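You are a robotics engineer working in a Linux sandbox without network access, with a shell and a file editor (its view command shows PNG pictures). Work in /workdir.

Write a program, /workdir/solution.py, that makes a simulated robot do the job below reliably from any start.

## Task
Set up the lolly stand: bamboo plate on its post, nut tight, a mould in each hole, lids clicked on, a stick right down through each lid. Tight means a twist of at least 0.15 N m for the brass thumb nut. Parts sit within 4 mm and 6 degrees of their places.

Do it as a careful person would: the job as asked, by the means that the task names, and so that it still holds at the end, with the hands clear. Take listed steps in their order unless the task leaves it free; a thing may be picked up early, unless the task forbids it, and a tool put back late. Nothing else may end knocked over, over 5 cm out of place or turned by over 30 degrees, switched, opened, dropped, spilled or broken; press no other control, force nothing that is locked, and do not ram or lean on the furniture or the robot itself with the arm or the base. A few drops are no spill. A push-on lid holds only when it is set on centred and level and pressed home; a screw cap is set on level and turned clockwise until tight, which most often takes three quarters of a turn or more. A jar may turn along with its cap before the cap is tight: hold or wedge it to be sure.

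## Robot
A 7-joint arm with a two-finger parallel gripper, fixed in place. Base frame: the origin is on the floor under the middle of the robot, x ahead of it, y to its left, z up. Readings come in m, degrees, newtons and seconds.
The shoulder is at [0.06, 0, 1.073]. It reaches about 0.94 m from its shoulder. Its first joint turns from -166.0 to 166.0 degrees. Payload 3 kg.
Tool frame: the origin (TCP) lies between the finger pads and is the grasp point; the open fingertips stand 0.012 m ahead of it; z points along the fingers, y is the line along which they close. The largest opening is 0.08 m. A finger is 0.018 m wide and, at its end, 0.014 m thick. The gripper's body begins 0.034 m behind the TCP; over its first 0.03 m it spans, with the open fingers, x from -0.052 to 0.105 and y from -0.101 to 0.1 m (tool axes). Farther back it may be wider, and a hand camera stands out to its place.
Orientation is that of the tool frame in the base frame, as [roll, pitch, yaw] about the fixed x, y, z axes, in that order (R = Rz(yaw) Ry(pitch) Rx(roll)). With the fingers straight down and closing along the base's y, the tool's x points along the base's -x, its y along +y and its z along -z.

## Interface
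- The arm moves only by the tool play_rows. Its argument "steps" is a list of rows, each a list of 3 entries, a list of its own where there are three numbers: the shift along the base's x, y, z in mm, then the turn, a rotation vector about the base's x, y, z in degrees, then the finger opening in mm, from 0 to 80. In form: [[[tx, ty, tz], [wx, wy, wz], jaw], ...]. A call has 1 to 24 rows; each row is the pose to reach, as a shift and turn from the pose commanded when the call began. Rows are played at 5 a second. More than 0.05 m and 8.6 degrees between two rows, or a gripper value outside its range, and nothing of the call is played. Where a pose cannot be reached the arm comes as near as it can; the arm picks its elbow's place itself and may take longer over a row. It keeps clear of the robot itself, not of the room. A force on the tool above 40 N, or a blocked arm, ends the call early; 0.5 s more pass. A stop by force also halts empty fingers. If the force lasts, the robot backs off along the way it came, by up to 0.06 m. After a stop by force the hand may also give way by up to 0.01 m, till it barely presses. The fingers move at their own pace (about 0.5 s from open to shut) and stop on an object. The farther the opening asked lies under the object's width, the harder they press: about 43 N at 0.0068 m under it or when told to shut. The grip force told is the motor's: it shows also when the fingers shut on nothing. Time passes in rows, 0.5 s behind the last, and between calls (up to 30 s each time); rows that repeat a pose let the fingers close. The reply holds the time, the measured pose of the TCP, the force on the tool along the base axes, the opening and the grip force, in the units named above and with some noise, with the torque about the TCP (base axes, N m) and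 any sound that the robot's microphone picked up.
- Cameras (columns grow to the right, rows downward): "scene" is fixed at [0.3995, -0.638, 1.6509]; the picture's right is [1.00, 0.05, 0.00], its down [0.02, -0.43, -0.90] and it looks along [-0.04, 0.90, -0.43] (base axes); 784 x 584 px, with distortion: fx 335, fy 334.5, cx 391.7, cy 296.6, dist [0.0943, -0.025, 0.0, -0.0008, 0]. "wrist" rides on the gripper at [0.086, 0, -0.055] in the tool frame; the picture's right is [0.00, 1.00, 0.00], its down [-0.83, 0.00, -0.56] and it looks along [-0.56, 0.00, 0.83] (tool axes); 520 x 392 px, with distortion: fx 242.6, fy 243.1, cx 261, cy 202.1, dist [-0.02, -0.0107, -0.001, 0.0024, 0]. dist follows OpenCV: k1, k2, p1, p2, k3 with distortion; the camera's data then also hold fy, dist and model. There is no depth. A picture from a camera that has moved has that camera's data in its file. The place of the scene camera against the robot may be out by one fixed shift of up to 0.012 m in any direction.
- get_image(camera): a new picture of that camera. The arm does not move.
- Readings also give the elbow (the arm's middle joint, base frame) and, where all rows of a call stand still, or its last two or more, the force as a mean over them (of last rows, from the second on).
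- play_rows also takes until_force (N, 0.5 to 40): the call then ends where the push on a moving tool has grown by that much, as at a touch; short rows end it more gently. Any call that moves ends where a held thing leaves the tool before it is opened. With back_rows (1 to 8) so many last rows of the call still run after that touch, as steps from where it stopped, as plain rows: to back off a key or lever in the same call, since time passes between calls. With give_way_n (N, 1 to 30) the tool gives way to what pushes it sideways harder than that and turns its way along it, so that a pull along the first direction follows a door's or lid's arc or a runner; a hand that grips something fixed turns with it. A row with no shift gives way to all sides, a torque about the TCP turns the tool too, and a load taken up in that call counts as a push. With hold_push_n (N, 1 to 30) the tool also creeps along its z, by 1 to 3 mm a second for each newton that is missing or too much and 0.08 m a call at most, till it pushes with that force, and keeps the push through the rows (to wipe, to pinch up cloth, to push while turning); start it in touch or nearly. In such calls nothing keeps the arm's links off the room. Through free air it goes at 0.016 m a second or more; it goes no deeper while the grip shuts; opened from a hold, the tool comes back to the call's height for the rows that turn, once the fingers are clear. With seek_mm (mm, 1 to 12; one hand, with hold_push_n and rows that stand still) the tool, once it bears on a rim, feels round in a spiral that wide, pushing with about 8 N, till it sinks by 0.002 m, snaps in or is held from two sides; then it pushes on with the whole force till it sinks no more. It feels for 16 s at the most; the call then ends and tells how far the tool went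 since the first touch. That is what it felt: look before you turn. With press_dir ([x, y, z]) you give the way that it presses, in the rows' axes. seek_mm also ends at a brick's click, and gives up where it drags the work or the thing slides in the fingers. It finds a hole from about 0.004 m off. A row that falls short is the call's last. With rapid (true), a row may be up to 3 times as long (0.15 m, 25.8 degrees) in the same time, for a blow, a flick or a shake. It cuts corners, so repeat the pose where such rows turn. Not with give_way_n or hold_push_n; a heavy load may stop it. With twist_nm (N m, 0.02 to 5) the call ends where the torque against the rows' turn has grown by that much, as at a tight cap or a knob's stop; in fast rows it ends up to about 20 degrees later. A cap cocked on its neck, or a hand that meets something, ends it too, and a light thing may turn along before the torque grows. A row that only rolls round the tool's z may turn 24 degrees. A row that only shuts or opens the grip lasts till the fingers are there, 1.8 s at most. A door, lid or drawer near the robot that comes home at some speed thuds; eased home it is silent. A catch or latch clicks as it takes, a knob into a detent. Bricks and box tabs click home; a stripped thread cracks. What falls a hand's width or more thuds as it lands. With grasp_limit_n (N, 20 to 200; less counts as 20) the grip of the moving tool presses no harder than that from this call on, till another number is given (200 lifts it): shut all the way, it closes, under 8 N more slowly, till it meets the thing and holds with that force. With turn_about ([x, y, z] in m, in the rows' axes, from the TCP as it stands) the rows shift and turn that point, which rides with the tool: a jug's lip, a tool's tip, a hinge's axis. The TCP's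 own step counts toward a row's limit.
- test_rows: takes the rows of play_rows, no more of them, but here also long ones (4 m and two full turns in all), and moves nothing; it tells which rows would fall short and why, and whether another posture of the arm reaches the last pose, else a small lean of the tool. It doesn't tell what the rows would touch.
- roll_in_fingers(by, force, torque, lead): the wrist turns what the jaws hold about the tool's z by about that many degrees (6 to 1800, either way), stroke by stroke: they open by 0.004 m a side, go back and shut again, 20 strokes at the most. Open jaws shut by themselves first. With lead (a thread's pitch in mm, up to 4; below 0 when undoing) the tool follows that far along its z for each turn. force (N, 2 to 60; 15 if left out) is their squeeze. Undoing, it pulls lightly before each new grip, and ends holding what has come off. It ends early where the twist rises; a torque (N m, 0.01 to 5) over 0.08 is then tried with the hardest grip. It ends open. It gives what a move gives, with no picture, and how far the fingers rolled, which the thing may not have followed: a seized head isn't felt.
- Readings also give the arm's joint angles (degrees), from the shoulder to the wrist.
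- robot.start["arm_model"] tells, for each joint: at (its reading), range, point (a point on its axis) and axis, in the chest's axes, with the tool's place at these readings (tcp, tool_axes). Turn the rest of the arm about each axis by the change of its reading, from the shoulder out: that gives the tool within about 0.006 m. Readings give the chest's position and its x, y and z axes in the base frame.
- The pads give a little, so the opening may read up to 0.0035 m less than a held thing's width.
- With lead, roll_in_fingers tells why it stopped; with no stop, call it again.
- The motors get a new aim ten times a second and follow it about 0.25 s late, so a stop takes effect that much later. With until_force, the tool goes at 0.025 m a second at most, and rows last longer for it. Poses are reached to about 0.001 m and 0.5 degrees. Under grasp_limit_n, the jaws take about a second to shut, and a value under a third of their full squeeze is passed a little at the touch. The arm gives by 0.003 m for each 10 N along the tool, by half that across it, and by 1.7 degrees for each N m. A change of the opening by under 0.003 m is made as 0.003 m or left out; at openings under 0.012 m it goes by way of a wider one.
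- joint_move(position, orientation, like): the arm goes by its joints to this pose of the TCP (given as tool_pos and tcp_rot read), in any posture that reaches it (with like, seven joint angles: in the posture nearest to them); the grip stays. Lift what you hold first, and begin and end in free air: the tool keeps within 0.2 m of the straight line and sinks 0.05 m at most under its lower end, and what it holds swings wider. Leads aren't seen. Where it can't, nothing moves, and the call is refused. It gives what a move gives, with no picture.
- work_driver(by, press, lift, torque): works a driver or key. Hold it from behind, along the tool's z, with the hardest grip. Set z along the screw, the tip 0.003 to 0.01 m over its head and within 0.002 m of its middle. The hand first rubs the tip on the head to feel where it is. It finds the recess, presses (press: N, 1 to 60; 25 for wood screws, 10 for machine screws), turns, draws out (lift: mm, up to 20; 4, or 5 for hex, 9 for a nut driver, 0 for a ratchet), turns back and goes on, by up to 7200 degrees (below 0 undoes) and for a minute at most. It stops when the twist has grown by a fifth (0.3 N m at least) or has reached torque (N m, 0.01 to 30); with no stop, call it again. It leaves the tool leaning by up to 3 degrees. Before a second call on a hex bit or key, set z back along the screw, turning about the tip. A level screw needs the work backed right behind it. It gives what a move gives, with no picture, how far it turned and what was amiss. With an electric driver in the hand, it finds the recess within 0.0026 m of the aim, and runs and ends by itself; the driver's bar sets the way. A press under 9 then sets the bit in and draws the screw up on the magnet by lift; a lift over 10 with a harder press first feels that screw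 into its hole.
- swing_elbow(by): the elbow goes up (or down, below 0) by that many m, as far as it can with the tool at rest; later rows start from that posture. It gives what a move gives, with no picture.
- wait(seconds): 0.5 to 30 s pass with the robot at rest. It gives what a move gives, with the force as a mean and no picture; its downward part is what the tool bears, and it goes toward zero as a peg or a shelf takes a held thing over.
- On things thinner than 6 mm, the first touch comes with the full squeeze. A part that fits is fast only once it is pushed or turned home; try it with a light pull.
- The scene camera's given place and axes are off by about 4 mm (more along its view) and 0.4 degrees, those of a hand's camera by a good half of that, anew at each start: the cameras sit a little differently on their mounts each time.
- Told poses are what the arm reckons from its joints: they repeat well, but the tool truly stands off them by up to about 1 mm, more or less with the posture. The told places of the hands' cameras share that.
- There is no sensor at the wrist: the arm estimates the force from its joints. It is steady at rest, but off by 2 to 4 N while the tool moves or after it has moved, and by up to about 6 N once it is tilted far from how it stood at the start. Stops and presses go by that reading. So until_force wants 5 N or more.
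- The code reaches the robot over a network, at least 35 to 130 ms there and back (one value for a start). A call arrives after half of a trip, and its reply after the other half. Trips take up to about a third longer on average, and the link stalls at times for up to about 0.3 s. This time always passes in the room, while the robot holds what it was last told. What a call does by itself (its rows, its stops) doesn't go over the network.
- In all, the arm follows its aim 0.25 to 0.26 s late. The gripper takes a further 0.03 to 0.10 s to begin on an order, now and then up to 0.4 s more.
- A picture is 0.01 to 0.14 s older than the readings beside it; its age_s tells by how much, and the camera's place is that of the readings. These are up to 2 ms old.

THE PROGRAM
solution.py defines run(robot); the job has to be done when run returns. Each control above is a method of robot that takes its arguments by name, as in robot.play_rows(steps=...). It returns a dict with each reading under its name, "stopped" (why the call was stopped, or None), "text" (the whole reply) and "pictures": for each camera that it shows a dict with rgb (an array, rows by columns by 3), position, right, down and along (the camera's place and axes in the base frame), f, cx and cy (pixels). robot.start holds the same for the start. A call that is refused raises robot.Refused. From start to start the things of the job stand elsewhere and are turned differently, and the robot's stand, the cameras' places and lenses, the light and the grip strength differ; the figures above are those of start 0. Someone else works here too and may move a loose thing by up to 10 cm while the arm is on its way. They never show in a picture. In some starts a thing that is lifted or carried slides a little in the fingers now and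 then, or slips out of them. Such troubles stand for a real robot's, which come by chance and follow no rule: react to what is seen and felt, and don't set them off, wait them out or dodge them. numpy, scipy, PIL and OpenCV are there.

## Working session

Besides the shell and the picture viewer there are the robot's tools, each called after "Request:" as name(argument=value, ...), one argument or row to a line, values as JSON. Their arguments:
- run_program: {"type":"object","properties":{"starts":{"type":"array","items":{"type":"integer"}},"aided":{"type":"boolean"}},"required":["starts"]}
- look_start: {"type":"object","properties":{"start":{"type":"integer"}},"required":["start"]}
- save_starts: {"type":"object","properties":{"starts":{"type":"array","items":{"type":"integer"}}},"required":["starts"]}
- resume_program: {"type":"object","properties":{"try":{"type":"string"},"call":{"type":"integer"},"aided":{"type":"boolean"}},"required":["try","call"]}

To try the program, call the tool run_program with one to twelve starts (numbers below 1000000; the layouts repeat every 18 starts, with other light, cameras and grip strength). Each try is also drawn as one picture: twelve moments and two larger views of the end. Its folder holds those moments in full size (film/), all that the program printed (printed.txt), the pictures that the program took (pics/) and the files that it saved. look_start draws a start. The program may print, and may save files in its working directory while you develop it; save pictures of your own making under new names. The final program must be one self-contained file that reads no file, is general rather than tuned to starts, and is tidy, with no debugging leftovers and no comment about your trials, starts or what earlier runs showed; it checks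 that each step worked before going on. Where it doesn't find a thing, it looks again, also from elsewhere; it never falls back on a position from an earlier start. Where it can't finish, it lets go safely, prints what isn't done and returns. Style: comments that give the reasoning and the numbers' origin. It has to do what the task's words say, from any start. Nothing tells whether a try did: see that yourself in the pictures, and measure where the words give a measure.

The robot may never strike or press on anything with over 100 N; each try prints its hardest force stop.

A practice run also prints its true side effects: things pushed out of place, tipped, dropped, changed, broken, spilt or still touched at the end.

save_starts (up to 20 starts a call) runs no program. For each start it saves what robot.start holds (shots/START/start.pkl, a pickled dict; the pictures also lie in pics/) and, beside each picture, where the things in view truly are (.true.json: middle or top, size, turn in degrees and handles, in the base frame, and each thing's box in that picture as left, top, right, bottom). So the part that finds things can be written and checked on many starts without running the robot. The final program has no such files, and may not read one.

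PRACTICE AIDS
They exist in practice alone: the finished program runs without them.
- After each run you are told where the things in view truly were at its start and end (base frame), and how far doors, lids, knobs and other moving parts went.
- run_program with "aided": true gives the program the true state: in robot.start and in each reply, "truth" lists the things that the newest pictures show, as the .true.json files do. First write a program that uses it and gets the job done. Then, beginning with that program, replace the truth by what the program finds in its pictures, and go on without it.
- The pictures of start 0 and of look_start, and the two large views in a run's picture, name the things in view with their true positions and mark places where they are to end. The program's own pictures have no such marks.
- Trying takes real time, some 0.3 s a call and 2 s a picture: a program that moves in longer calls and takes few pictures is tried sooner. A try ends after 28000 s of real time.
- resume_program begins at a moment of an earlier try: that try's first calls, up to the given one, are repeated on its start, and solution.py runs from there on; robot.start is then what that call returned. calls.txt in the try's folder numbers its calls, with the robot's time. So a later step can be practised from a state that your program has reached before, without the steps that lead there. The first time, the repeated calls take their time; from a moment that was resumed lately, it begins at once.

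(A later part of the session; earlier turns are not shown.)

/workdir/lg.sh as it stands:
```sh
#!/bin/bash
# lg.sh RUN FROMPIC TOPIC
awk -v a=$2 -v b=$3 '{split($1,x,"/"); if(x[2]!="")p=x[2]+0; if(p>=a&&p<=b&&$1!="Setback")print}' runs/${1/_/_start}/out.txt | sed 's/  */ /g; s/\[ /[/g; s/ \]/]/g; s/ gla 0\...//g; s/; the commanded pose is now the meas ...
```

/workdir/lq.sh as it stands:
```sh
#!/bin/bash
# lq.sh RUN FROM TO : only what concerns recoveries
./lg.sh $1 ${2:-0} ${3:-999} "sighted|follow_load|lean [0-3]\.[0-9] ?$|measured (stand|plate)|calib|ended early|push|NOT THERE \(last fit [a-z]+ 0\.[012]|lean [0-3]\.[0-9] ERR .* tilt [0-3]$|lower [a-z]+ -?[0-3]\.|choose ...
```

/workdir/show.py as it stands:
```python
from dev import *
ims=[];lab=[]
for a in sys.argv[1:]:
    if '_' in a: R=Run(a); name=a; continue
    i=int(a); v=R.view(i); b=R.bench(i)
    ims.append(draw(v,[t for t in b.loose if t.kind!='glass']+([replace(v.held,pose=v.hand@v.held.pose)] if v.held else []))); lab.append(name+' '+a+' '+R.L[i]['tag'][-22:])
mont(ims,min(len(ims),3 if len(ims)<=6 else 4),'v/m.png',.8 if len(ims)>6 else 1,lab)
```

```bash
cd /workdir && cat src/c_view.py src/e_fit.py src/f_find.py
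```

```text
# ---------------------------------------------------------------------------- pictures
# Colour differences that are zero on grey, so that shadows and steel leave no edge in them,
# each with the slope per pixel below which an edge counts as grain.
TINTS = {
    "straw": (lambda r, g, b: np.maximum(np.minimum(1.3 * g - 0.3 * r, r) - b, 0), 0.010),
    "brown": (lambda r, g, b: np.maximum(r - b, 0), 0.012),
    "brass": (lambda r, g, b: np.minimum(g, r) - 1.5 * b, 0.015),
    "teal": (lambda r, g, b: np.maximum(g - r, 0), 0.010),
    "dark": (lambda r, g, b: 1 - (r + g + b) / 3, 0.012),
}


def sample(image, pixels, how=cv2.INTER_LINEAR):
    """The image's values at these places; zero outside of it."""
    places = pixels.reshape(-1, pixels.shape[-2], 2).astype(np.float32)
    return cv2.remap(image, places, None, how).reshape(pixels.shape[:-1] + image.shape[2:])


def slopes(image, blur):
    smooth = cv2.GaussianBlur(image, (0, 0), blur)
    return np.dstack([cv2.Scharr(smooth, -1, 1, 0), cv2.Scharr(smooth, -1, 0, 1)]) / 32


class Eye:
    """The wrist camera's true place against the told one; all its pictures share it."""
    mount = upright()


class View:
    """One wrist picture with the hand's pose, its opening and what it holds."""

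    def __init__(self, eye, picture, hand, opening, held=None):
        self.eye, self.hand, self.opening, self.held = eye, hand, opening, held
        self.rgb = self.balanced(np.asarray(picture["rgb"], np.float32))
        axes = np.c_[picture["right"], picture["down"], picture["along"]]
        self.told = Pose(np.array(picture["position"]), Rotation.from_matrix(axes).as_matrix())
        self.focal = np.array([picture["f"], picture.get("fy", picture["f"])])
        self.centre = np.array([picture["cx"], picture["cy"]])
        self.distortion = np.array(picture.get("dist", np.zeros(5)), float)
        self.tints, self.edges = {}, {}

    @staticmethod
    def balanced(rgb):
        """Makes the pale worktop grey; a well exposed one (level 190) then has the value 1."""
        pixels = cv2.blur(rgb, (5, 5))[::4, ::4].reshape(-1, 3)
        low, high = pixels.min(1), pixels.max(1)
        pale = pixels[(low > 0.68 * high) & (high < 250)
                      & (low >= min(110, np.percentile(low, 80)))]
        white = np.median(pale, axis=0) if len(pale) else np.ones(3, np.float32)
        return rgb * (white.mean() / white / 190)

    def tint(self, name):
        if name not in self.tints:
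            self.tints[name] = TINTS[name][0](*np.moveaxis(self.rgb, 2, 0))
        return self.tints[name]

    def slope(self, name):
        if name not in self.edges:
            self.edges[name] = slopes(self.tint(name), 0.7)
        return self.edges[name]

    @property
    def camera(self):
        return self.told @ self.eye.mount

    def project(self, points):
        camera = self.camera
        local = (points - camera.p) @ camera.R
        x, y = np.moveaxis(local[..., :2] / np.maximum(local[..., 2:], 0.005), -1, 0)
        # The lens formula folds back far outside the picture, so it is frozen there.
        u, v = np.clip(x, -1.3, 1.3), np.clip(y, -1.3, 1.3)
        k1, k2, p1, p2, k3 = self.distortion
        r = u * u + v * v
        scale = 1 + r * (k1 + r * (k2 + r * k3))
        return self.centre + self.focal * np.stack(
            [x * scale + 2 * p1 * u * v + p2 * (r + 2 * u * u),
             y * scale + 2 * p2 * u * v + p1 * (r + 2 * v * v)], -1)

    def masked(self, mask, bodies):
        """The mask without the convex bodies and a margin of three pixels round them."""
        free = np.ones_like(mask)
        for body in bodies:
            cv2.fillConvexPoly(free, cv2.convexHull(np.int32(self.project(body).round())), 0)
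        return mask * cv2.erode(free, np.ones((7, 7)))

    @cached_property
    def past_hand(self):
        """One where the hand is not in the way. Its body may show in the lowest tenth."""
        mask = np.zeros(self.rgb.shape[:2], np.float32)
        mask[3:int(0.89 * len(mask)), 3:-3] = 1
        return self.masked(mask, [self.hand(finger(self.opening, side)) for side in (1, -1)])

    @cached_property
    def past_load(self):
        """One where neither the hand nor what it holds is in the way."""
        if self.held is None:
            return self.past_hand
        pose = self.hand @ self.held.pose
        return self.masked(self.past_hand, [pose(c.points) for c in self.held.shape.solids])
# ---------------------------------------------------------------------------- measuring
def polygon_points(flat, points, spacing, most=200):
    """Evenly spaced points on the hull of flat, as blends of points, with their way along it."""
    order = cv2.convexHull(np.float32(flat), returnPoints=False).ravel()
    after = np.roll(order, -1)
    lengths = np.linalg.norm(flat[after] - flat[order], axis=1)
    ends = np.cumsum(lengths)
    count = int(np.clip(ends[-1] / spacing, 8, most))
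    at = (np.arange(count) + 0.5) * ends[-1] / count
    side = np.searchsorted(ends, at)
    way = points[after[side]] - points[order[side]]
    left = (ends[side] - at) / np.maximum(lengths[side], 1e-9)
    return points[after[side]] - left[:, None] * way, unit(way)


def agreement(slope, normals, contour):
    """From 1, for a clear edge of the contour's kind across these normals, down to -1."""
    power = (slope ** 2).sum(-1)
    along = (slope * normals).sum(-1)
    total = power + TINTS[contour.tint][1] ** 2
    if contour.sign:
        return -contour.sign * (along / np.sqrt(total)) ** 3
    return (2 * along ** 2 - power) / total


class Trace:
    """The visible points of one contour of a thing in one view."""

    def __init__(self, view, thing, contour, blocks, mask):
        self.view, self.contour = view, contour
        pose = thing.pose
        points, way = polygon_points(view.project(pose(contour.points)), contour.points, 2.5)
        world = pose(points)
        pixels = view.project(world)
        along = unit(view.project(pose(points + 1e-4 * way)) - pixels)
        normals = np.c_[along[:, 1], -along[:, 0]]
        sight = unit(view.camera.p - world)
        seen = sample(mask, pixels) > 0.99
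        if contour.role == "solid":
            for other in thing.shape.solids:
                if other is not contour:
                    hull = cv2.convexHull(np.float32(view.project(pose(other.points))))
                    seen &= [cv2.pointPolygonTest(hull, tuple(p), True) < -0.5 for p in pixels]
        else:
            seen &= sight @ pose.R[:, 2] * (-1 if contour.role == "bottom" else 1) > 0.2
            facing = (np.cross(pose.R[:, 2], way @ pose.R.T) * sight).sum(1)
            seen &= {"outer": facing < 0.02, "inner": facing > -0.02}.get(contour.role, True)
        rays = world[:, None] + sight[:, None] * np.arange(0, 0.16, 0.004)[:, None]
        for block in blocks:
            if block.top > world[:, 2].min() + 0.002 and apart(block.pose.p, pose.p) < 0.25:
                inside = block.contains(rays.reshape(-1, 3), 0.0015)
                seen &= ~inside.reshape(len(rays), -1).any(1) | (world[:, 2] > block.top - 0.002)
        self.points, self.pixels, self.normals = points[seen], pixels[seen], normals[seen]

    def slopes_at(self, offsets):
        places = self.pixels + offsets[:, None, None] * self.normals
        return sample(self.view.slope(self.contour.tint), places, cv2.INTER_CUBIC)

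    def score(self, shifts):
        """How well the picture agrees with the trace, shifted as a whole by each of these."""
        slope = sample(self.view.slope(self.contour.tint), self.pixels + shifts[:, None])
        return agreement(slope, self.normals, self.contour).sum(1)

    def confirmed(self):
        near = self.slopes_at(np.array([-0.7, 0.0, 0.7]))
        return agreement(near, self.normals, self.contour).max(0) > 0.6

    def edges(self, reach):
        """The clearest edge within reach pixels of each point: its place and its weight."""
        offsets = np.arange(-reach - 1, reach + 1.1, 0.5)
        slope = self.slopes_at(offsets)
        rise = (slope * self.normals).sum(-1)
        rise = -self.contour.sign * rise if self.contour.sign else np.abs(rise)
        peak = (rise[2:-2] >= rise[1:-3]) & (rise[2:-2] > rise[3:-1])
        near = np.exp(-(offsets[2:-2, None] / reach) ** 2)
        best = 2 + np.argmax(peak * near * np.maximum(rise[2:-2], 0), axis=0)
        each = np.arange(len(best))
        before, top, after = (rise[best + k, each] for k in (-2, 0, 2))
        vertex = np.clip((after - before) / np.maximum(4 * top - 2 * (before + after), 1e-6), -1, 1)
        weight = agreement(slope[best, each], self.normals, self.contour) * peak[best - 2, each]
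        return self.pixels + (offsets[best] + vertex)[:, None] * self.normals, np.maximum(weight, 0)


def traces_of(thing, view, blocks=(), in_hand=False):
    mask = view.past_hand if in_hand else view.past_load
    found = [Trace(view, thing, contour, blocks, mask) for contour in thing.shape.contours]
    return [trace for trace in found if len(trace.points)]


def support(thing, views, blocks=(), in_hand=False, presumed=0.0):
    """The share of the thing's visible outline that the pictures show."""
    hits = [hit for view in views for trace in traces_of(thing, view, blocks, in_hand)
            for hit in trace.confirmed()]
    return (sum(hits) + 10 * presumed) / (len(hits) + 10)       # a few points prove nothing


def snugness(thing, views, blocks):
    """Like support, but an edge counts half if it is 0.7 pixels off: it tells like shapes apart."""
    scores = [0.0] * 10
    for trace in (trace for view in views for trace in traces_of(thing, view, blocks)):
        pixels, weights = trace.edges(2.5)
        scores += list(weights / (1 + (np.linalg.norm(pixels - trace.pixels, axis=1) / 0.7) ** 2))
    return np.mean(scores)


def freedom(shift, spin=(0, 0, 0), axes=np.eye(3)):
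    """The motions that a fit may use, one a row: as far as expected along and about the axes."""
    rows = np.diag(np.r_[shift, spin]) @ np.kron(np.eye(2), axes.T)
    return rows[rows.any(1)]


def moved(pose, motion, pivot):
    spin = turn(motion[3:])
    return Pose(pivot + motion[:3] + spin @ (pose.p - pivot), spin @ pose.R)


def least_misfit(misfit, weights, start, tolerance):
    """Gauss-Newton with Cauchy weights. The unknowns are in units of what was expected."""
    q = start
    for _ in range(3):
        now = misfit(q)
        change = np.array([(misfit(q + 0.01 * step) - now) / 0.01 for step in np.eye(len(q))])
        weighted = change * weights / (1 + (now / tolerance) ** 2)
        q = q - np.linalg.solve(weighted @ change.T + np.eye(len(q)), weighted @ now + q)
    return q


def fit(thing, views, motions, blocks=(), search=10, in_hand=False, eye=None):
    """The thing, moved till its outlines lie on the edges in the pictures.

    It may be up to search pixels off at first. With eye, the camera's mounting is fitted too.
    """
    if thing.kind in ROUND and (thing.kind != "lid" or thing.fallen):     # its spin does not show
        spin = np.r_[0, 0, 0, thing.pose.R[:, 2]]
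        motions = motions - np.outer(motions @ spin, spin)
    mounting = freedom([0.003, 0.003, 0.006], [0.3] * 3) if eye else np.zeros((0, 6))
    mount = eye.mount if eye else None

    def placed(q):
        if eye:
            eye.mount = moved(mount, q[len(motions):] @ mounting, mount.p)
        return Thing(thing.kind, moved(thing.pose, q[:len(motions)] @ motions, thing.middle))

    def misfit(q):
        pose = placed(q).pose
        return np.concatenate([((t.view.project(pose(t.points)) - pixels) * t.normals).sum(1)
                               for t, pixels, _ in matches])

    q = np.zeros(len(motions) + len(mounting))
    shifts = np.mgrid[-search:search + 1, -search:search + 1].reshape(2, -1).T
    for reach in (None, 4.0, 2.5, 1.5):
        matches = []
        for view in views:
            traces = traces_of(placed(q), view, blocks, in_hand)
            if reach:
                matches += [(t, *t.edges(reach)) for t in traces]
            elif traces:
                near = 1 - 0.15 * np.linalg.norm(shifts, axis=1) / max(search, 1)
                best = shifts[np.argmax(near * sum(t.score(shifts) for t in traces))]
                matches += [(t, t.pixels + best, np.ones(len(t.pixels))) for t in traces]
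        if not matches:
            return Thing(thing.kind, thing.pose)
        q = least_misfit(misfit, np.concatenate([m[2] for m in matches]), q, (reach or 12) / 3)
    result = placed(q)
    return replace(result, support=support(result, views, blocks, in_hand))
# ---------------------------------------------------------------------------- finding
ON_WORKTOP = freedom([0.004, 0.004, 0], [0, 0, 4])
IN_RACK = freedom([0.003, 0.003, 0], [2, 2, 0])         # a slot keeps a stick's height and yaw
ANYHOW = freedom([0.004, 0.004, 0.004], [8, 8, 8])
FOUND = 0.5         # least support of a thing that is there: half of its outline
SURE = 0.65         # the same on the stand, whose many edges can fake up to half of an outline


@dataclass(eq=False)
class Rest:
    """A way in which a thing rests on the worktop, and how it is searched for."""
    kind: str
    level: float            # height at which its outline is seen
    cell: float             # grid of the search
    yaws: range = range(1)
    outlines: int = 1       # so many of its contours lie at that level
    pitch: float = 0.0
    foot: float = 0.0       # height of its origin
    tint: str = ""          # one that stands out from clutter better than that of its outline

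    def pose(self, x, y, yaw):
        return upright(x, y, WORKTOP + self.foot, yaw) @ turned([0, self.pitch, 0])


STANDING = {rest.kind: rest for rest in (
    Rest("stand", 0.006, 0.003, range(0, 180, 3)),
    Rest("plate", 0.006, 0.003, range(0, 180, 3), outlines=5),
    Rest("rack", 0.020, 0.003, range(0, 180, 5)),
    Rest("nut", 0.010, 0.0015, tint="straw"),
    Rest("lid", 0.007, 0.002),
    Rest("mould", MOULD_HEIGHT, 0.001, outlines=2),
    Rest("glass", GLASS_HEIGHT, 0.0012))}
ON_ITS_SIDE = Rest("mould", MOULD_RADIUS, 0.002, range(0, 360, 10), pitch=90, foot=MOULD_RADIUS)


class Chart:
    """A square grid over the worktop, onto which pictures are laid at a chosen height."""

    def __init__(self, centre, radius, cell):
        self.cell, self.size = cell, 8 * int(radius / cell / 4)
        self.corner = np.asarray(centre[:2]) - cell * self.size / 2

    def place(self, row, column):
        return self.corner + self.cell * np.stack([column, row], -1)

    def pixels(self, view, z):
        """Where each cell is in the picture; every eighth is projected, the rest blended."""
        coarse = self.place(*np.mgrid[3.5:self.size:8, 3.5:self.size:8])
        pixels = view.project(np.dstack([coarse, np.full(coarse.shape[:2], z)]))
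        return cv2.resize(np.float32(np.clip(pixels, -9000, 9000)), (self.size, self.size))

    def edge_field(self, views, contour, z, blocks):
        """The edges' directions summed over the views, and how many see each cell past the blocks.

        Where the sign is free the angle is doubled, so that opposite slopes add up.
        """
        field, seen = 0, 0
        for view in views:
            pixels = self.pixels(view, z)
            mask = view.masked(view.past_load, [block.corners for block in blocks])
            mask = cv2.erode(sample(mask, pixels), np.ones((3, 3)))
            slope = slopes(sample(view.tint(contour.tint), pixels), 0.9).view(np.complex64)[..., 0]
            way = slope / np.sqrt(np.abs(slope) ** 2 + TINTS[contour.tint][1] ** 2)
            field, seen = field + mask * (way if contour.sign else way * way), seen + mask
        return field, seen

    def stencil(self, contour, axes):
        """What edge_field shows round a thing with these axes in the middle cell."""
        points = contour.points @ axes.T / self.cell * [1, 1, 0]
        points, way = polygon_points(points[:, :2], points, 0.5, 1000)
        normals = way[:, 1] - 1j * way[:, 0]
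        half = 1 + int(np.abs(points).max())
        stencil = np.zeros((2 * half + 1,) * 2, np.complex64)
        np.add.at(stencil, tuple(np.int32(points[:, 1::-1].round()).T + half),
                  -contour.sign * normals if contour.sign else normals ** 2)
        return stencil / len(points)


def guesses(rest, views, centre, radius, count, blocks=(), before=()):
    """The poses at which the outline matches best, among edges that were not there before."""
    def matched(image, stencil):
        return cv2.filter2D(image, -1, stencil, borderType=cv2.BORDER_CONSTANT)

    chart = Chart(centre, radius, rest.cell)
    contours = [replace(c, tint=rest.tint or c.tint)
                for c in SHAPES[rest.kind].contours[:rest.outlines]]
    fields = [chart.edge_field(views, c, WORKTOP + rest.level, blocks) for c in contours]
    for contour, (field, seen) in zip(contours, fields) if before else ():
        old, old_seen = chart.edge_field(before, contour, WORKTOP + rest.level, ())
        share = (old * field.conj()).real * seen / (old_seen * np.abs(field) ** 2 + 0.01)
        field *= 1 - np.clip(share, 0, 1)
    best, best_yaw = np.zeros((2, chart.size, chart.size), np.float32)
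    for yaw in rest.yaws:
        stencils = [chart.stencil(c, rest.pose(0, 0, yaw).R) for c in contours]
        score = sum(matched(field.real, s.real) + matched(field.imag, s.imag)
                    for (field, _), s in zip(fields, stencils))
        score /= matched(fields[0][1], np.abs(stencils[0])) + 1     # more views, more trust
        best_yaw[score > best] = yaw
        best = np.maximum(best, score)
    peaks = np.argwhere((best == ndimage.maximum_filter(best, int(0.03 / rest.cell))) & (best > 0))
    peaks = sorted(map(tuple, peaks), key=lambda peak: -best[peak])[:count]
    return [rest.pose(*chart.place(*peak), best_yaw[peak]) for peak in peaks]


def slot_found(lid, views):
    """The lid, turned about its axis till its slot lies on the one in the pictures."""
    def score(thing):
        traces = [Trace(view, thing, slot, (), view.past_load) for view in views]
        return sum(trace.score(shifts).max() for trace in traces if len(trace.points))

    slot, shifts = lid.shape.contours[-1], np.mgrid[-1:2, -1:2].reshape(2, -1).T
    return max((replace(lid, pose=lid.pose @ upright(yaw=yaw)) for yaw in range(-90, 90, 10)),
               key=score)


def find(rest, views, centre, radius, blocks=()):
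    """All that looks like a thing that stands in this way near centre."""
    search = 10 if rest.kind == "rack" else 3       # from one side its walls widen its outline
    things = [fit(Thing(rest.kind, pose), views, ON_WORKTOP, blocks, search)
              for pose in guesses(rest, views, centre, radius, 2 * SHAPES[rest.kind].count + 4)]
    return [slot_found(t, views) if t.kind == "lid" else t for t in things if t.support > FOUND]


def plausible(things, blocks):
    """The things that are well supported and not inside of something else."""
    def free(thing):
        core = thing.middle if thing.fallen else thing.pose(0.005 * UP)
        return not any(block.contains(core[None])[0] for block in blocks)

    return [t for t in things if t.support > FOUND and t.elevation > -0.004 and free(t)]


def surest(things, count=1):
    """So many of the things, the best supported first, and none of them twice."""
    kept = []
    for thing in sorted(things, key=lambda t: -t.support):
        room = max(0.008, 0.7 * GRIP_WIDTH.get(thing.kind, 0.1))
        if all(np.linalg.norm(thing.middle - other.middle) > room for other in kept):
            kept.append(thing)
    return kept[:count]


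# ---------------------------------------------------------------------------- dropped parts
def squared(thing, within):
    """The thing with its y axis level (a stick: x or y), and at a right angle if it nearly is."""
    axis, lean = thing.pose.R[:, 2], thing.pose.lean
    if abs(wrap(lean, 90)) < within:
        lean = 90 * round(lean / 90)
    axes = turn([0, 0, bearing(axis)]) @ turn([0, lean, 0])
    roll = bearing(axes.T @ thing.pose.R[:, 0])
    if lean % 180 and thing.kind != "plate":
        roll = roll - wrap(roll, 90) if thing.kind == "stick" else 0
    axes = axes @ turn([0, 0, roll])
    return replace(thing, pose=Pose(thing.middle - axes[:, 2] * thing.shape.height / 2, axes))


def grounded(thing):
    return replace(thing, pose=thing.pose.raised(-thing.elevation))


def settled(thing, views, blocks):
    """The thing fitted in any attitude; if it all but rests on the worktop, it is set on it."""
    thing = fit(thing, views, ANYHOW, blocks, search=2)
    resting = grounded(squared(thing, 45))
    ends = np.outer([0, thing.shape.height], UP)
    if np.abs(thing.pose(ends) - resting.pose(ends))[:, 2].max() < 0.005:
        resting = fit(resting, views, ON_WORKTOP, blocks, search=2)
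        if resting.support > thing.support - 0.1:
            return resting
    return squared(thing, 0)


def fit_stray(starts, views, blocks, search):
    """The best fit that follows from any of these starts, whichever way round."""
    def merit(thing):       # most things rest on the worktop, and none sinks into it
        return (snugness(thing, views, blocks) + 0.08 * np.isclose(thing.elevation, 0)
                + 30 * min(0, thing.elevation + 0.001))

    things = [max((fit(start, views, ANYHOW, blocks, search) for start in starts), key=merit)]
    if things[0].kind in ROUND:
        things.append(fit(things[0].reversed, views, ANYHOW, blocks, search))
    return max((settled(thing, views, blocks) for thing in things), key=merit)


def marked_points(views, marks, centre, radius, blocks):
    """The free points in space that are marked in nearly all the views that see them."""
    chart, points = Chart(centre, radius, 0.002), []
    for z in WORKTOP + np.arange(0.002, SEAT["stick"] + STICK[2], 0.003):
        votes, seen = 0, 0
        for view, mark in zip(views, marks):
            pixels = chart.pixels(view, z)
            mask = sample(view.past_load, pixels)
            votes, seen = votes + mask * sample(np.clip(mark, 0, 1), pixels), seen + mask
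        places = chart.place(*np.nonzero((votes > 1.5) & (votes > 0.7 * seen)))
        points.append(np.c_[places, np.full(len(places), z)])
    points = np.vstack(points)
    for block in blocks:
        points = points[~block.contains(points, 0.001)]
    return points


def stray_discs(kind, views, centre, radius, blocks):
    """Lids or nuts anywhere: clumps of their colour, tried with the axis in 26 directions."""
    shape, found = SHAPES[kind], []
    marks = [view.tint(shape.contours[0].tint) / 0.06 - 1 for view in views]    # wood: under 0.06
    points = marked_points(views, marks, centre, radius, blocks)
    attitudes = [turn([0, 0, bearing(v)]) @ turn([0, np.degrees(np.arccos(v[2])), 0])
                 for v in unit(box((-1, 1), (-1, 1), (-1, 1), 1.1))]
    while len(points) > 30 and len(found) < shape.count + 2:
        seeds = points[::1 + len(points) // 2000]
        crowds = cKDTree(points).query_ball_point(seeds, GRIP_WIDTH[kind] / 2, return_length=True)
        distance = np.linalg.norm(points - seeds[crowds.argmax()], axis=1)
        middle = points[distance < 0.7 * GRIP_WIDTH[kind]].mean(0)
        found.append(fit_stray([Thing(kind, Pose(middle - axes[:, 2] * shape.height / 2, axes))
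                                for axes in attitudes], views, blocks, search=8))
        points = points[distance > 1.2 * GRIP_WIDTH[kind]]
    return found


def stray_moulds(views, before, centre, radius, blocks):
    """Moulds that lie on the worktop or lean on something low. Their ends are ill seen."""
    moulds = [fit_stray([Thing("mould", pose @ upright(z=z)) for z in (0, -0.015, 0.015)],
                        views, blocks, search=5)
              for pose in guesses(ON_ITS_SIDE, views, centre, radius, 12, blocks, before)]
    return [mould for mould in moulds if clearance(mould.body, blocks) > -0.005]


def wedged_moulds(seated, views, blocks):
    """A mould that has dropped into this hole askew, if there is one."""
    starts = [replace(seated, pose=moved(seated.pose, np.r_[0, 0, 0.002, lean], seated.middle))
              for lean in np.vstack([circle(10, 0, 6), circle(22, 0, 10)])]
    moulds = surest([fit(start, views, ANYHOW, blocks, search=3) for start in starts])
    return [squared(mould, 0) for mould in moulds if mould.support > SURE]


def longest_line(points, random):
    """Which of the points lie on the stick-long line that they fill best (RANSAC)."""
    best, filled = np.zeros(len(points), bool), 0
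    for start in points[random.integers(len(points), size=300)]:
        offsets = points - start
        distance = np.linalg.norm(offsets, axis=1)
        partners = np.flatnonzero((distance > 0.04) & (distance < STICK[2]))
        if len(partners):
            partner = random.choice(partners)
            along = offsets @ unit(offsets[partner])
            near = ((distance ** 2 - along ** 2 < 0.004 ** 2)
                    & (np.abs(along - distance[partner] / 2) < STICK[2]))
            fill = np.minimum(np.unique(along[near] // 0.005, return_counts=True)[1], 8).sum()
            if fill > filled:
                best, filled = near, fill
    return best


def stray_sticks(views, centre, radius, blocks):
    """Sticks that lie or lean: lines of narrow straw colour, of which either end may be hidden."""
    marks = [cv2.morphologyEx(cv2.GaussianBlur(view.tint("straw"), (0, 0), 1.0), cv2.MORPH_TOPHAT,
                              np.ones((15, 15))) / 0.04 - 1 for view in views]  # grain: under 0.04
    points = marked_points(views, marks, centre, radius, blocks)
    random, found = np.random.default_rng(0), []
    for _ in range(10):
        line = points[longest_line(points, random)] if len(points) else points
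        if len(line) < 20:
            break
        middle = line.mean(0)
        axis = np.linalg.svd(line - middle, full_matrices=False)[2][0]
        along, axes = (line - middle) @ axis, turn_between(UP, axis)
        found.append(fit_stray(
            [Thing("stick", Pose(middle + axis * foot, axes @ turn([0, 0, roll])))
             for foot in (along.min(), along.max() - STICK[2]) for roll in range(0, 180, 30)],
            views, blocks, search=4))
        points = points[np.linalg.norm(np.cross(points - middle, axis), axis=1) > 0.009]
    return [stick for stick in found if stick.fallen and stick.reversed.fallen]
```

```bash
cd /workdir && ./lq.sh 029_7 | tail -50; echo; ./lq.sh 029_8 | tail -24
```

```text
49 OK ('mould', -0.042)
57 OK ('mould', 0.042)
65 OK ('mould', 0.093)
 ! DROP lid row 20 of 34
76 survey
86 OK ('lid', -0.093)
94 OK ('lid', -0.042)
 ! DROP lid row 21 of 44
105 survey
115 OK ('lid', 0.042)
123 OK ('lid', 0.093)
130 OK ('stick', -0.093)
 ! DROP stick row 16 of 33
140 survey stiF90@0 0.97
142 choose stick F90 [480 390 901] head 80 lean [0 -35 0] at 104 DRAG [0 -60 0]
144 measured stick 0.95 moved [-0.1 -0.5 0.] 0.1 lean 90.0 ERR [-0.7 0.7 0.5] tilt 90
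 ! the stick had to be drawn clear first 0.95
Setback: the stick had to be drawn clear first
152 survey stiF90@0 0.97
154 choose stick F90 [479 331 901] head 133 lean [0 -35 0] at 117 direct
156 measured stick 0.93 moved [-0.4 0.1 0.] -0.1 lean 90.0 ERR [-0.8 1.2 0.5] tilt 90
156 close_on dz -2.2 open 9.0
161 lower stick 77.5 [5.8, 1.6, 1.1]
162 lower stick 77.2 [6.7, 1.5, 0.4]
163 lower stick 77.2 [5.5, 2.1, -0.4]
164 lower stick 75.9 [6.0, 1.7, 0.1]
165 lower stick 75.0 [6.5, 1.9, -0.1]
166 lower stick 44.1 [5.6, 2.3, 0.2]
Setback: the stick NOT THERE
176 survey stiF80@57 0.58 stiF51@22 0.57 stiF87@66 0.51
178 choose stick F80 [330 547 972] head 171 lean [0 0 0] at 100 direct
 ! the stick NOT THERE 0.44
Setback: the stick NOT THERE
188 survey stiF86@67 0.63 stiF86@65 0.52
190 choose stick F94 [326 548 975] head -7 lean [0 1 0] at 114 direct
192 measured stick 0.59 moved [-0. -0.6 -1.3] -0.5 lean 93.7 ERR [-1.1 0.2 1.3] tilt 92
199 OK ('stick', -0.042)
199 choose stick F94 [326 548 974] head 172 lean [0 39 0] at 117 direct
 ! the stick NOT THERE 0.33
Setback: the stick NOT THERE
209 survey stiF93@66 0.74 stiF93@65 0.57
216 OK ('stick', 0.042)
216 choose stick F93 [327 549 974] head -7 lean [0 -18 0] at 116 direct
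218 measured stick 0.53 moved [-0.3 0.2 -0.1] 0.3 lean 93.0 ERR [-0.9 0.9 1.1] tilt 92
218 close_on dz -6.2 open 2.2
 ! DROP stick row 43 of 62
226 survey
231 OK ('stick', 0.093)
239 survey
The lolly stand is set up.

146 survey stiF71@2 0.89
148 choose stick F109 [602 341 925] head 57 lean [0 -14 0] at 113 direct
150 measured stick 0.89 moved [0.3 1.6 -0.4] 0.2 lean 109.1 ERR [-0.4 1.3 1.1] tilt 72
 ! the arm fell short of its aim 0.89
Setback: the arm fell short of its aim
158 survey
158 put_down PUT lean 109 hand [-0. -14.1 0.]
 ! the seat cannot be reached with this grip 0.52
Setback: the seat cannot be reached with this grip
166 survey stiF108@2 0.90
168 choose stick F108 [603 341 925] head 57 lean [0 12 0] at 112 direct
170 measured stick 0.92 moved [0.6 1.6 -1.3] 0.1 lean 108.5 ERR [-0. 0.9 0.2] tilt 71
Setback: the lid NOT THERE
 ! the arm fell short of its aim 0.00
Setback: the arm fell short of its aim
 ! the arm fell short of its aim 0.00
Setback: the arm fell short of its aim
 ! the arm fell short of its aim 0.00
Setback: the arm fell short of its aim
 ! the same step has failed too often 0.00
Giving up: the same step has failed too often
 ! the arm fell short of its aim 0.00
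Giving up: the arm fell short of its aim
Not done: stick, stick, stick
```

```bash
cd /workdir && ./lg.sh 029_7 154 169; grep -n "PIC 15[6-9]\|PIC 16[0-9]" runs/029_start7/rows.txt | cut -d: -f2 | cut -d' ' -f1-3 | tr '\n' ';'; python show.py 029_7 157 159 162 165 166 167
```

```text
475/154 choose stick F90 [479 331 901] head 133 lean [0 -35 0] at 117 direct
479/156 measured stick 0.93 moved [-0.4 0.1 0.] -0.1 lean 90.0 ERR [-0.8 1.2 0.5] yaw 0.1 tilt 90
484/156 close_on dz -2.2 open 9.0
490/158 sighted 0.29 None open 9.0
490/158 follow_load ERR [-0.8 1. -1.8] yaw -0.2 tilt 0
490/158 measured lid 0.90 moved [-0.3 -0.1 0.] 0.7 lean 0.0 ERR [-1.4 0.8 0.] yaw 0.6 tilt 0
493/159 sighted 0.55 [4.5 0. 5.8] open 9.0
493/159 follow_load SLID ERR [1.8 -2.1 -1.1] yaw 0.3 tilt 0
496/160 sighted 0.52 [1.5 0. 1.7] open 9.0
496/160 follow_load SLID ERR [2.2 -2.4 -1.3] yaw 0.4 tilt 3
499/161 sighted 0.52 [0.1 -0. 0.1] open 9.0
499/161 follow_load ERR [2.5 -2.5 -1.1] yaw 0.4 tilt 5
500/161 lower stick 77.5 [5.8, 1.6, 1.1]
504/162 sighted 0.52 [0.2 -0. 0.2] open 9.0
504/162 follow_load ERR [2.5 -3.1 -1.] yaw 0.4 tilt 6
505/162 lower stick 77.2 [6.7, 1.5, 0.4]
509/163 sighted 0.55 [0.4 -0. 0.4] open 9.0
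509/163 follow_load ERR [3.3 -3.4 -1.4] yaw 0.4 tilt 6
510/163 lower stick 77.2 [5.5, 2.1, -0.4]
514/164 sighted 0.50 None open 9.0
514/164 follow_load ERR [3.9 -3.1 -1.5] yaw 0.5 tilt 7
515/164 lower stick 75.9 [6.0, 1.7, 0.1]
519/165 sighted 0.27 None open 9.0
519/165 follow_load ERR [5. -4.5 -1.3] yaw 0.4 tilt 9
520/165 lower stick 75.0 [6.5, 1.9, -0.1]
525/166 sighted 0.29 None open 9.0
525/166 follow_load ERR [6.7 -5.9 -2.3] yaw -0.1 tilt 11
526/166 lower stick 44.1 [5.6, 2.3, 0.2]
 ! the stick NOT THERE (last fit stick 0.00)
Setback: the stick NOT THERE
479 PIC 156;488 PIC 157;490 PIC 158;493 PIC 159;496 PIC 160;499 PIC 161;504 PIC 162;509 PIC 163;514 PIC 164;519 PIC 165;525 PIC 166;530 PIC 167;532 PIC 168;535 PIC 169;
```

View /workdir/v/m.png

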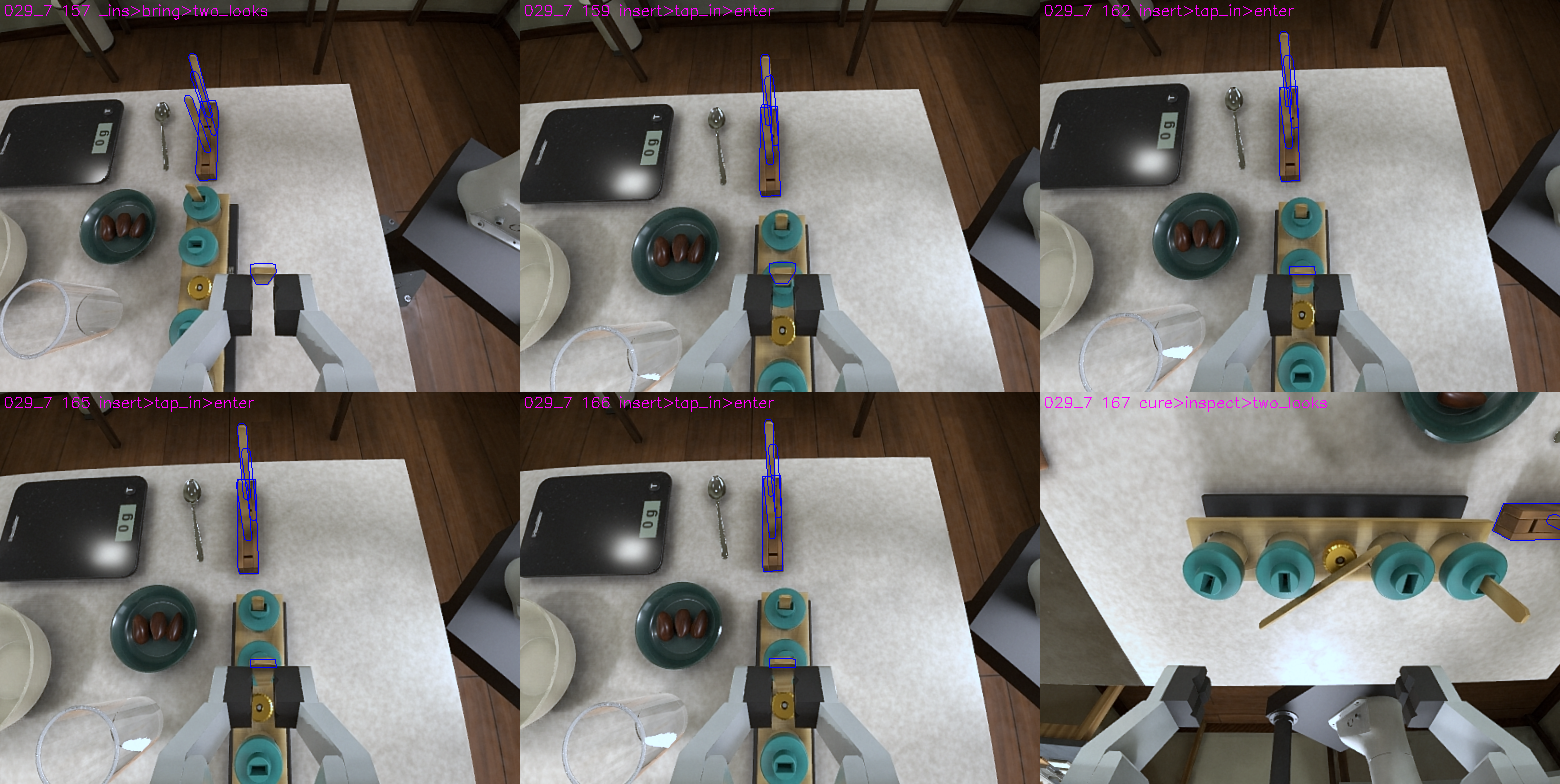

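```bash
cd /workdir && ./lg.sh 029_7 186 240 | cut -c1-150; python show.py 029_7 192 199 218 226 231 239
```

```text
575/188 survey rac 0.94 sti 0.82 sti 0.71 stiF86@67 0.63 stiF86@65 0.52 sti 0.19
 ! the stick NOT THERE (last fit stick 0.00)
579/190 choose stick F94 [326 548 975] head -7 lean [0 1 0] at 114 direct
583/192 measured stick 0.59 moved [-0. -0.6 -1.3] -0.5 lean 93.7 ERR [-1.1 0.2 1.3] yaw -77.8 tilt 92
583/192 choose stick [571 356 966] head 45 lean [-2 0 0] at 116 direct
587/194 measured stick 0.84 moved [-1.1 -0.7 0.] 0.0 lean 1.6 ERR [-1.1 0.3 -0.8] yaw 0.2 tilt 1
590/194 close_on dz -0.3 open 2.2
596/196 sighted 0.89 [0. 0.8 -0.9] open 2.2
596/196 follow_load ERR [-0.6 0.8 0.3] yaw -0.1 tilt 1
596/196 measured lid 0.93 moved [-0.1 -0.1 0.] -1.7 lean 0.0 ERR [-0.9 0.5 0.] yaw -0.1 tilt 0
599/197 sighted 0.90 [0. -0.5 -0.8] open 2.2
599/197 follow_load ERR [-0.7 -0.3 1.4] yaw 0.0 tilt 1
601/197 lower stick 1.1 [2.4, -0.9, 2.2]
607/199 measured stick 0.82 moved [-0.1 0.6 0.4] 2.2 lean 0.6 ERR [-0.9 0. -0.1] yaw 2.1 tilt 0
607/199 secure DONE True ('stick', -0.042) t=1105 cpu=251
607/199 choose stick F94 [326 548 974] head 172 lean [0 39 0] at 117 direct
 ! the stick NOT THERE (last fit stick 0.33)
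Setback: the stick NOT THERE
628/209 survey rac 0.96 stiF93@66 0.74 sti 0.72 stiF93@65 0.57 sti 0.17
628/209 choose stick [519 407 966] head 45 lean [-1 0 0] at 116 direct
632/211 measured stick 0.83 moved [0. -0.3 0.] 0.0 lean 1.6 ERR [-0.7 1.3 -0.5] yaw 0.2 tilt 1
635/211 close_on dz 0.3 open 2.2
641/213 sighted 0.90 [0. 1. -1.7] open 2.2
641/213 follow_load SLID ERR [-0.7 0.6 1.4] yaw 0.6 tilt 1
641/213 measured lid 0.93 moved [1.1 0.2 0.] -0.9 lean 0.0 ERR [-0.6 0.8 0.] yaw -0.3 tilt 0
644/214 sighted 0.89 [-0. -0.4 0.5] open 2.2
644/214 follow_load ERR [-0.7 1. 1.3] yaw -0.3 tilt 1
646/214 lower stick 1.3 [2.2, 0.4, 0.0]
652/216 measured stick 0.82 moved [-0.3 0.5 0.3] 0.9 lean 0.8 ERR [-0.9 0.3 -0.2] yaw 0.6 tilt 0
652/216 secure DONE True ('stick', 0.042) t=1204 cpu=287
652/216 choose stick F93 [327 549 974] head -7 lean [0 -18 0] at 116 direct
656/218 measured stick 0.53 moved [-0.3 0.2 -0.1] 0.3 lean 93.0 ERR [-0.9 0.9 1.1] yaw -18.1 tilt 92
661/218 close_on dz -6.2 open 2.2
 ! DROP stick row 43 of 62
 ! a move ended early (the held thing left the tool) (last fit stick 0.53)
Setback: a move ended early (the held thing left the tool)
680/226 survey rac 0.96
685/228 sighted 0.00 None open 2.2
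685/228 follow_load ERR [-2.5 0.2 0.1] yaw 0.6 tilt 1
685/228 measured lid 0.79 moved [-1.7 -1.9 0.] -0.1 lean 0.0 ERR [-2.3 -0. 0.] yaw 0.5 tilt 0
688/229 sighted 0.00 None open 2.2
688/229 follow_load ERR [-2.5 -0.1 0.3] yaw 0.6 tilt 1
690/229 lower stick 0.2 [4.7, 0.9, 0.0]
696/231 measured stick 0.82 moved [0.8 0.9 -1.] -2.4 lean 0.2 ERR [-2.5 -0.1 -0.5] yaw -1.9 tilt 0
696/231 secure DONE True ('stick', 0.093) t=1291 cpu=297
713/239 survey rac 0.97
The lolly stand is set up.
```

View /workdir/v/m.png

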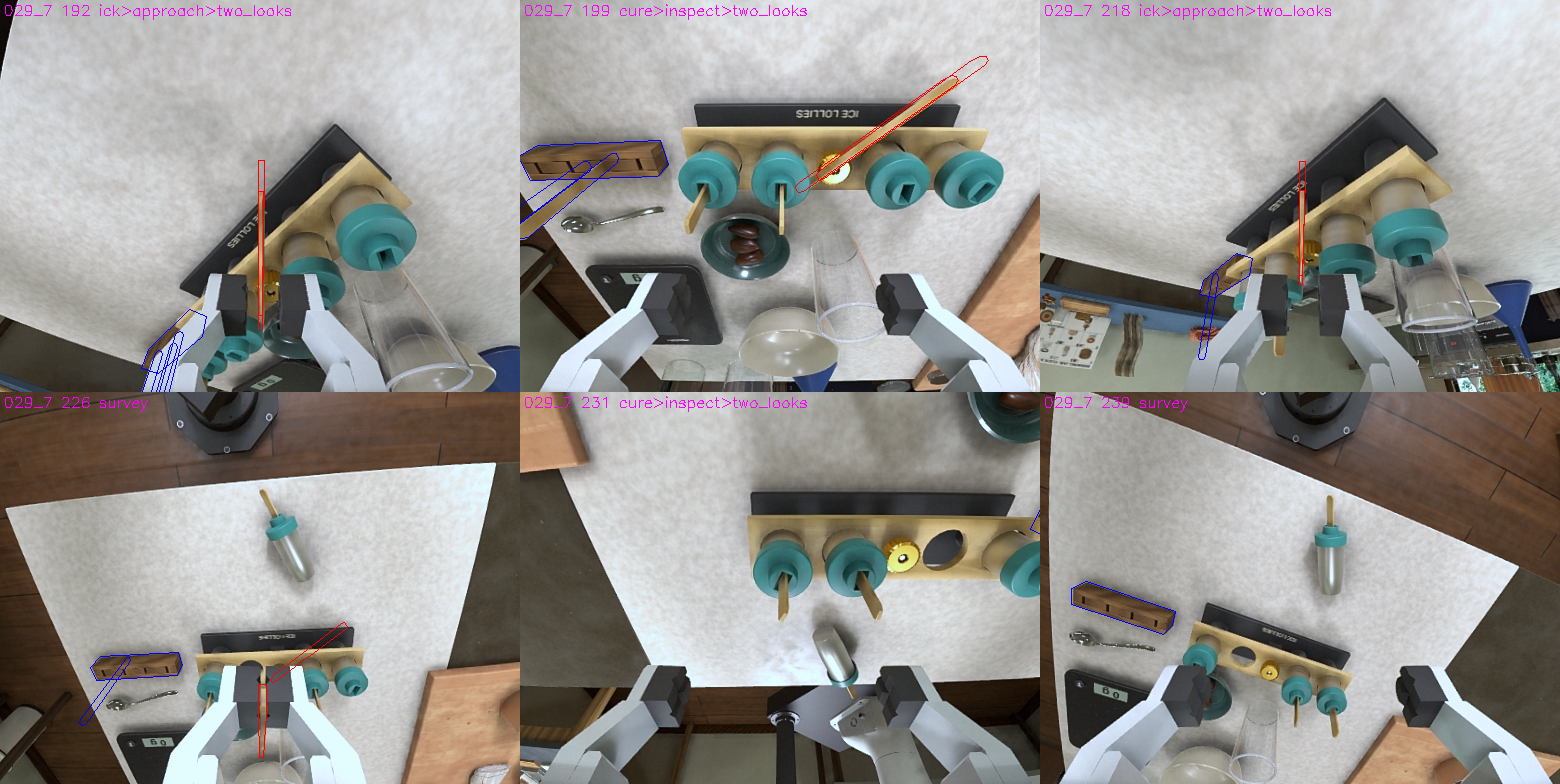

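```bash
cd /workdir && ./lg.sh 029_8 146 200 | cut -c1-150 | head -22; grep -n "PIC 1[57]0 " runs/029_start8/rows.txt | cut -c1-40; tail -22 runs/029_start8/rows.txt | sed -E 's/  */ /g; s/, /,/g' | cut -c1-250
```

```text
456/146 survey rac 0.86 stiF71@2 0.89 sti 0.70 sti 0.68 sti 0.01
 ! the stick NOT THERE (last fit stick 0.00)
460/148 choose stick F109 [602 341 925] head 57 lean [0 -14 0] at 113 direct
464/150 measured stick 0.89 moved [0.3 1.6 -0.4] 0.2 lean 109.1 ERR [-0.4 1.3 1.1] yaw 12.8 tilt 72
469/150 close_on dz -0.3 open 1.8
 ! the arm fell short of its aim (last fit stick 0.89)
Setback: the arm fell short of its aim
490/158 survey rac 0.89 sti 0.72 sti 0.70
493/158 lower stick -2.0 [-1.2, -0.6, 0.6]
495/158 put_down PUT lean 109 hand [-0. -14.1 0.]
 ! the seat cannot be reached with this grip (last fit glass 0.52)
Setback: the seat cannot be reached with this grip
513/166 survey rac 0.86 stiF108@2 0.90 sti 0.73 sti 0.72 sti 0.02
 ! the stick NOT THERE (last fit stick 0.00)
517/168 choose stick F108 [603 341 925] head 57 lean [0 12 0] at 112 direct
521/170 measured stick 0.92 moved [0.6 1.6 -1.3] 0.1 lean 108.5 ERR [-0. 0.9 0.2] yaw 11.6 tilt 71
526/170 close_on dz -0.7 open 1.9
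532/172 sighted 0.00 None open 1.9
532/172 follow_load ERR [0. 1. -2.5] yaw 0.1 tilt 180
 ! the lid NOT THERE (last fit lid 0.00)
Setback: the lid NOT THERE
 ! the arm fell short of its aim (last fit lid 0.00)
464:464 PIC 150 fetch>pick>approach>two_
521:521 PIC 170 fetch>pick>approach>two_
519 PIC 169 fetch>pick>approach>two_looks
520 play fetch>pick>approach>two_looks>travel>move>_pl {} 8 944.3 [0.5836,0.3103,0.9891] [179.9,-11.7,-123.4] [1.3,-0.5,-1.8] -0.19 0.0126 [37.7,21.1,-6.4,100.5,-2.7,69.2,-23.9] []
521 PIC 170 fetch>pick>approach>two_looks
522 play fetch>pick>approach>move>_pl {} 2 945.6 [0.577,0.3027,0.989] [179.9,-11.7,-123.4] [1.2,0.1,0.2] -0.14 0.0126 [37.6,19.4,-6.5,103.1,-2.9,68.3,-24.0] []
523 play fetch>pick>close_on>feel>_pl {'until_force': 8} 15 949.1 [0.5773,0.3023,0.9172] [179.8,-11.7,-123.4] [-0.7,-0.6,-1.2] -0.02 0.0126 [39.1,24.9,-8.3,106.3,-1.6,59.7,-24.4] []
524 play fetch>pick>close_on>feel>_pl {'until_force': 6.0} 6 950.8 [0.5775,0.3025,0.9148] [179.9,-11.7,-123.4] [-1.4,-0.7,-0.7] 0.02 0.0126 [39.0,25.1,-8.3,106.3,-1.6,59.4,-24.4] stopped in row 5: the force on the tool changed by as much as was asked
525 play fetch>pick>close_on>move>_pl {} 2 951.8 [0.5775,0.3025,0.9148] [179.8,-11.7,-123.4] [-1.0,-0.7,-0.8] 0.03 0.0126 [39.0,25.1,-8.3,106.3,-1.6,59.4,-24.4] []
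526 play fetch>pick>close_on>set_jaw>_pl {'grasp_limit_n': 200} 3 953.2 [0.5776,0.3024,0.9148] [179.8,-11.7,-123.4] [-0.9,-0.2,-1.0] 0.03 0.0019 [39.0,25.1,-8.3,106.3,-1.6,59.4,-24.4] []
527 play _ins>bring>two_looks>travel>move>_pl {} 22 958.2 [0.5705,0.3151,1.0362] [-179.9,-32.3,-89.4] [-0.3,-0.9,-4.1] -0.17 0.0019 [43.8,23.0,-4.8,92.2,-23.0,86.4,-45.7] []
528 play _ins>bring>two_looks>travel>move>_pl {} 22 963.2 [0.5547,0.3419,1.0918] [-179.9,-78.3,-14.8] [1.2,-1.4,-2.4] 0.08 0.0019 [50.7,2.7,-2.7,129.0,-99.5,61.9,-48.7] []
529 play _ins>bring>two_looks>travel>move>_pl {} 17 968.6 [0.5408,0.3673,1.1084] [0.1,-59.9,-127.1] [-0.9,-3.8,-1.9] 0.0 0.0019 [115.3,55.3,-79.2,142.1,-161.1,92.6,52.9] []
530 PIC 171 _ins>bring>two_looks
531 play _ins>bring>two_looks>travel>move>_pl {} 14 972.1 [0.486,0.4088,1.1076] [0.2,-60.1,-127.1] [0.2,-4.0,-3.4] 0.02 0.0019 [128.7,65.6,-81.8,143.7,-150.9,82.1,56.0] []
532 PIC 172 _ins>bring>two_looks
533 play survey>rise>move>_pl {} 3 973.4 [0.4852,0.4091,1.1701] [0.3,-60.1,-127.2] [-1.7,-2.6,-3.4] -0.23 0.0019 [133.1,64.7,-91.7,143.4,-158.2,76.4,58.0] []
534 play survey>travel>move>_pl {} 22 974.7 [0.4719,0.4102,1.1698] [-0.4,-65.1,-132.7] [0.0,-4.6,-3.2] 0.14 0.0019 [139.3,66.9,-95.5,143.8,-159.4,63.2,56.1] []
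535 play survey>rise>move>_pl {} 2 975.7 [0.4715,0.4105,1.1697] [-0.3,-65.1,-132.7] [-0.5,-4.4,-3.5] 0.05 0.0019 [139.4,66.9,-95.5,143.8,-159.4,63.2,56.0] []
536 play survey>travel>move>_pl {} 22 977.8 [0.4547,0.4122,1.1697] [-0.9,-70.9,-142.3] [1.0,-3.9,-2.4] 0.38 0.0019 [140.4,97.6,-97.7,138.4,-162.5,34.1,81.2] []
537 play survey>rise>move>_pl {} 2 978.8 [0.4549,0.4122,1.1708] [-0.8,-70.9,-142.3] [0.6,-4.3,-2.6] 0.34 0.0019 [140.4,97.4,-97.9,138.4,-162.7,34.2,81.2] []
538 play survey>travel>move>_pl {} 22 979.8 [0.4549,0.4122,1.1707] [-0.8,-70.9,-142.3] [0.5,-4.3,-2.7] 0.33 0.0019 [140.4,97.4,-97.8,138.4,-162.7,34.2,81.2] []
539 play withdraw>put_down>travel>move>_pl {} 22 980.9 [0.4549,0.4122,1.1707] [-0.8,-70.9,-142.3] [0.6,-4.3,-2.7] 0.34 0.0019 [140.4,97.4,-97.8,138.4,-162.7,34.2,81.2] []
540 play withdraw>feel>_pl {'until_force': 6.0} 22 982.1 [0.4549,0.4124,1.1608] [-0.8,-70.9,-142.3] [-0.3,-3.9,-1.6] 0.22 0.0019 [140.7,98.1,-96.7,138.7,-160.9,34.2,80.6] []
```

```bash
cd /workdir && ./lq.sh 029_4 | tail -32; echo; ./lq.sh 029_14 | tail -42
```

```text
141 OK ('mould', 0.093)
149 OK ('lid', -0.093)
157 OK ('lid', -0.042)
165 OK ('lid', 0.042)
173 OK ('lid', 0.093)
180 OK ('stick', -0.093)
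 ! DROP stick row 18 of 29
190 survey stiF84@-0 0.96 stiF84@2 0.82
192 choose stick F96 [400 423 909] head 118 lean [0 -1 0] at 99 direct
 ! the stick NOT THERE 0.38
Setback: the stick NOT THERE
202 survey stiF84@-1 0.96 stiF84@1 0.89
204 choose stick F96 [409 406 907] head 118 lean [0 4 0] at 113 direct
206 measured stick 0.69 moved [0. 0.1 0.3] -0.0 lean 95.9 ERR [-0.1 0.2 0.7] tilt 84
206 close_on dz -2.1 open 8.9
Setback: the lid NOT THERE
216 survey
 ! the lid NOT THERE 0.33
Setback: the lid NOT THERE
226 survey
 ! the lid NOT THERE 0.33
Setback: the lid NOT THERE
236 survey
 ! the lid NOT THERE 0.38
Setback: the lid NOT THERE
246 survey
Setback: the lid NOT THERE
 ! the same step has failed too often 0.29
Giving up: the same step has failed too often
248 lower stick 7.9 [-0.9, -1.6, 0.3]
248 put_down PUT lean 96 hand [0. 4.1 0.]
Not done: stick, stick, stick

Setback: the lid NOT THERE
259 survey lidF180@0 0.92
259 choose lid F180 [107 630 911] head 80 lean [0 -30 0] at 0 MOVE
261 measured lid 0.93 moved [0.5 0.3 0.] -0.0 lean 180.0 ERR [-0.3 -0.4 0.5] tilt 180
262 put_down PUT lean 90 hand [-0. 60. 0.]
262 choose lid F90 [37 545 920] head 40 lean [0 -25 0] at 9 MOVE
Setback: the lid NOT THERE
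272 survey lidF180@0 0.95
272 choose lid F180 [13 527 911] head 40 lean [0 -30 0] at 0 MOVE
274 measured lid 0.95 moved [-0.6 0.7 0.] -0.0 lean 180.0 ERR [0. 0.1 0.5] tilt 180
275 put_down PUT lean 90 hand [-0. 60. 0.]
275 choose lid F90 [37 545 920] head 220 lean [0 45 0] at 11 MOVE
277 measured lid 0.91 moved [2.5 -1.5 0.] -0.4 lean 90.0 ERR [1.3 0.4 -0.7] tilt 90
278 put_down PUT lean 0 hand [-0. -35. 0.]
 ! DROP lid row 27 of 38
291 survey
296 OK ('lid', 0.093)
303 OK ('stick', -0.093)
 ! DROP stick row 9 of 27
313 survey
322 OK ('stick', -0.042)
 ! DROP stick row 40 of 46
332 survey
337 OK ('stick', 0.042)
Setback: the stick NOT THERE
347 survey
Setback: the stick NOT THERE
357 survey
Setback: the stick NOT THERE
367 survey stiF48@-2 0.56
367 choose stick F132 [445 337 940] head 134 lean [0 -22 0] at 98 direct
369 measured stick 0.55 moved [-8.7 3.8 -10.7] 4.4 lean 130.8 ERR [4.6 -4.8 19.] tilt 81
Setback: the stick NOT THERE
 ! the arm fell short of its aim 0.13
Setback: the arm fell short of its aim
 ! the arm fell short of its aim 0.13
Setback: the arm fell short of its aim
 ! the arm fell short of its aim 0.13
Setback: the arm fell short of its aim
 ! the same step has failed too often 0.13
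Giving up: the same step has failed too often
Not done: stick
```

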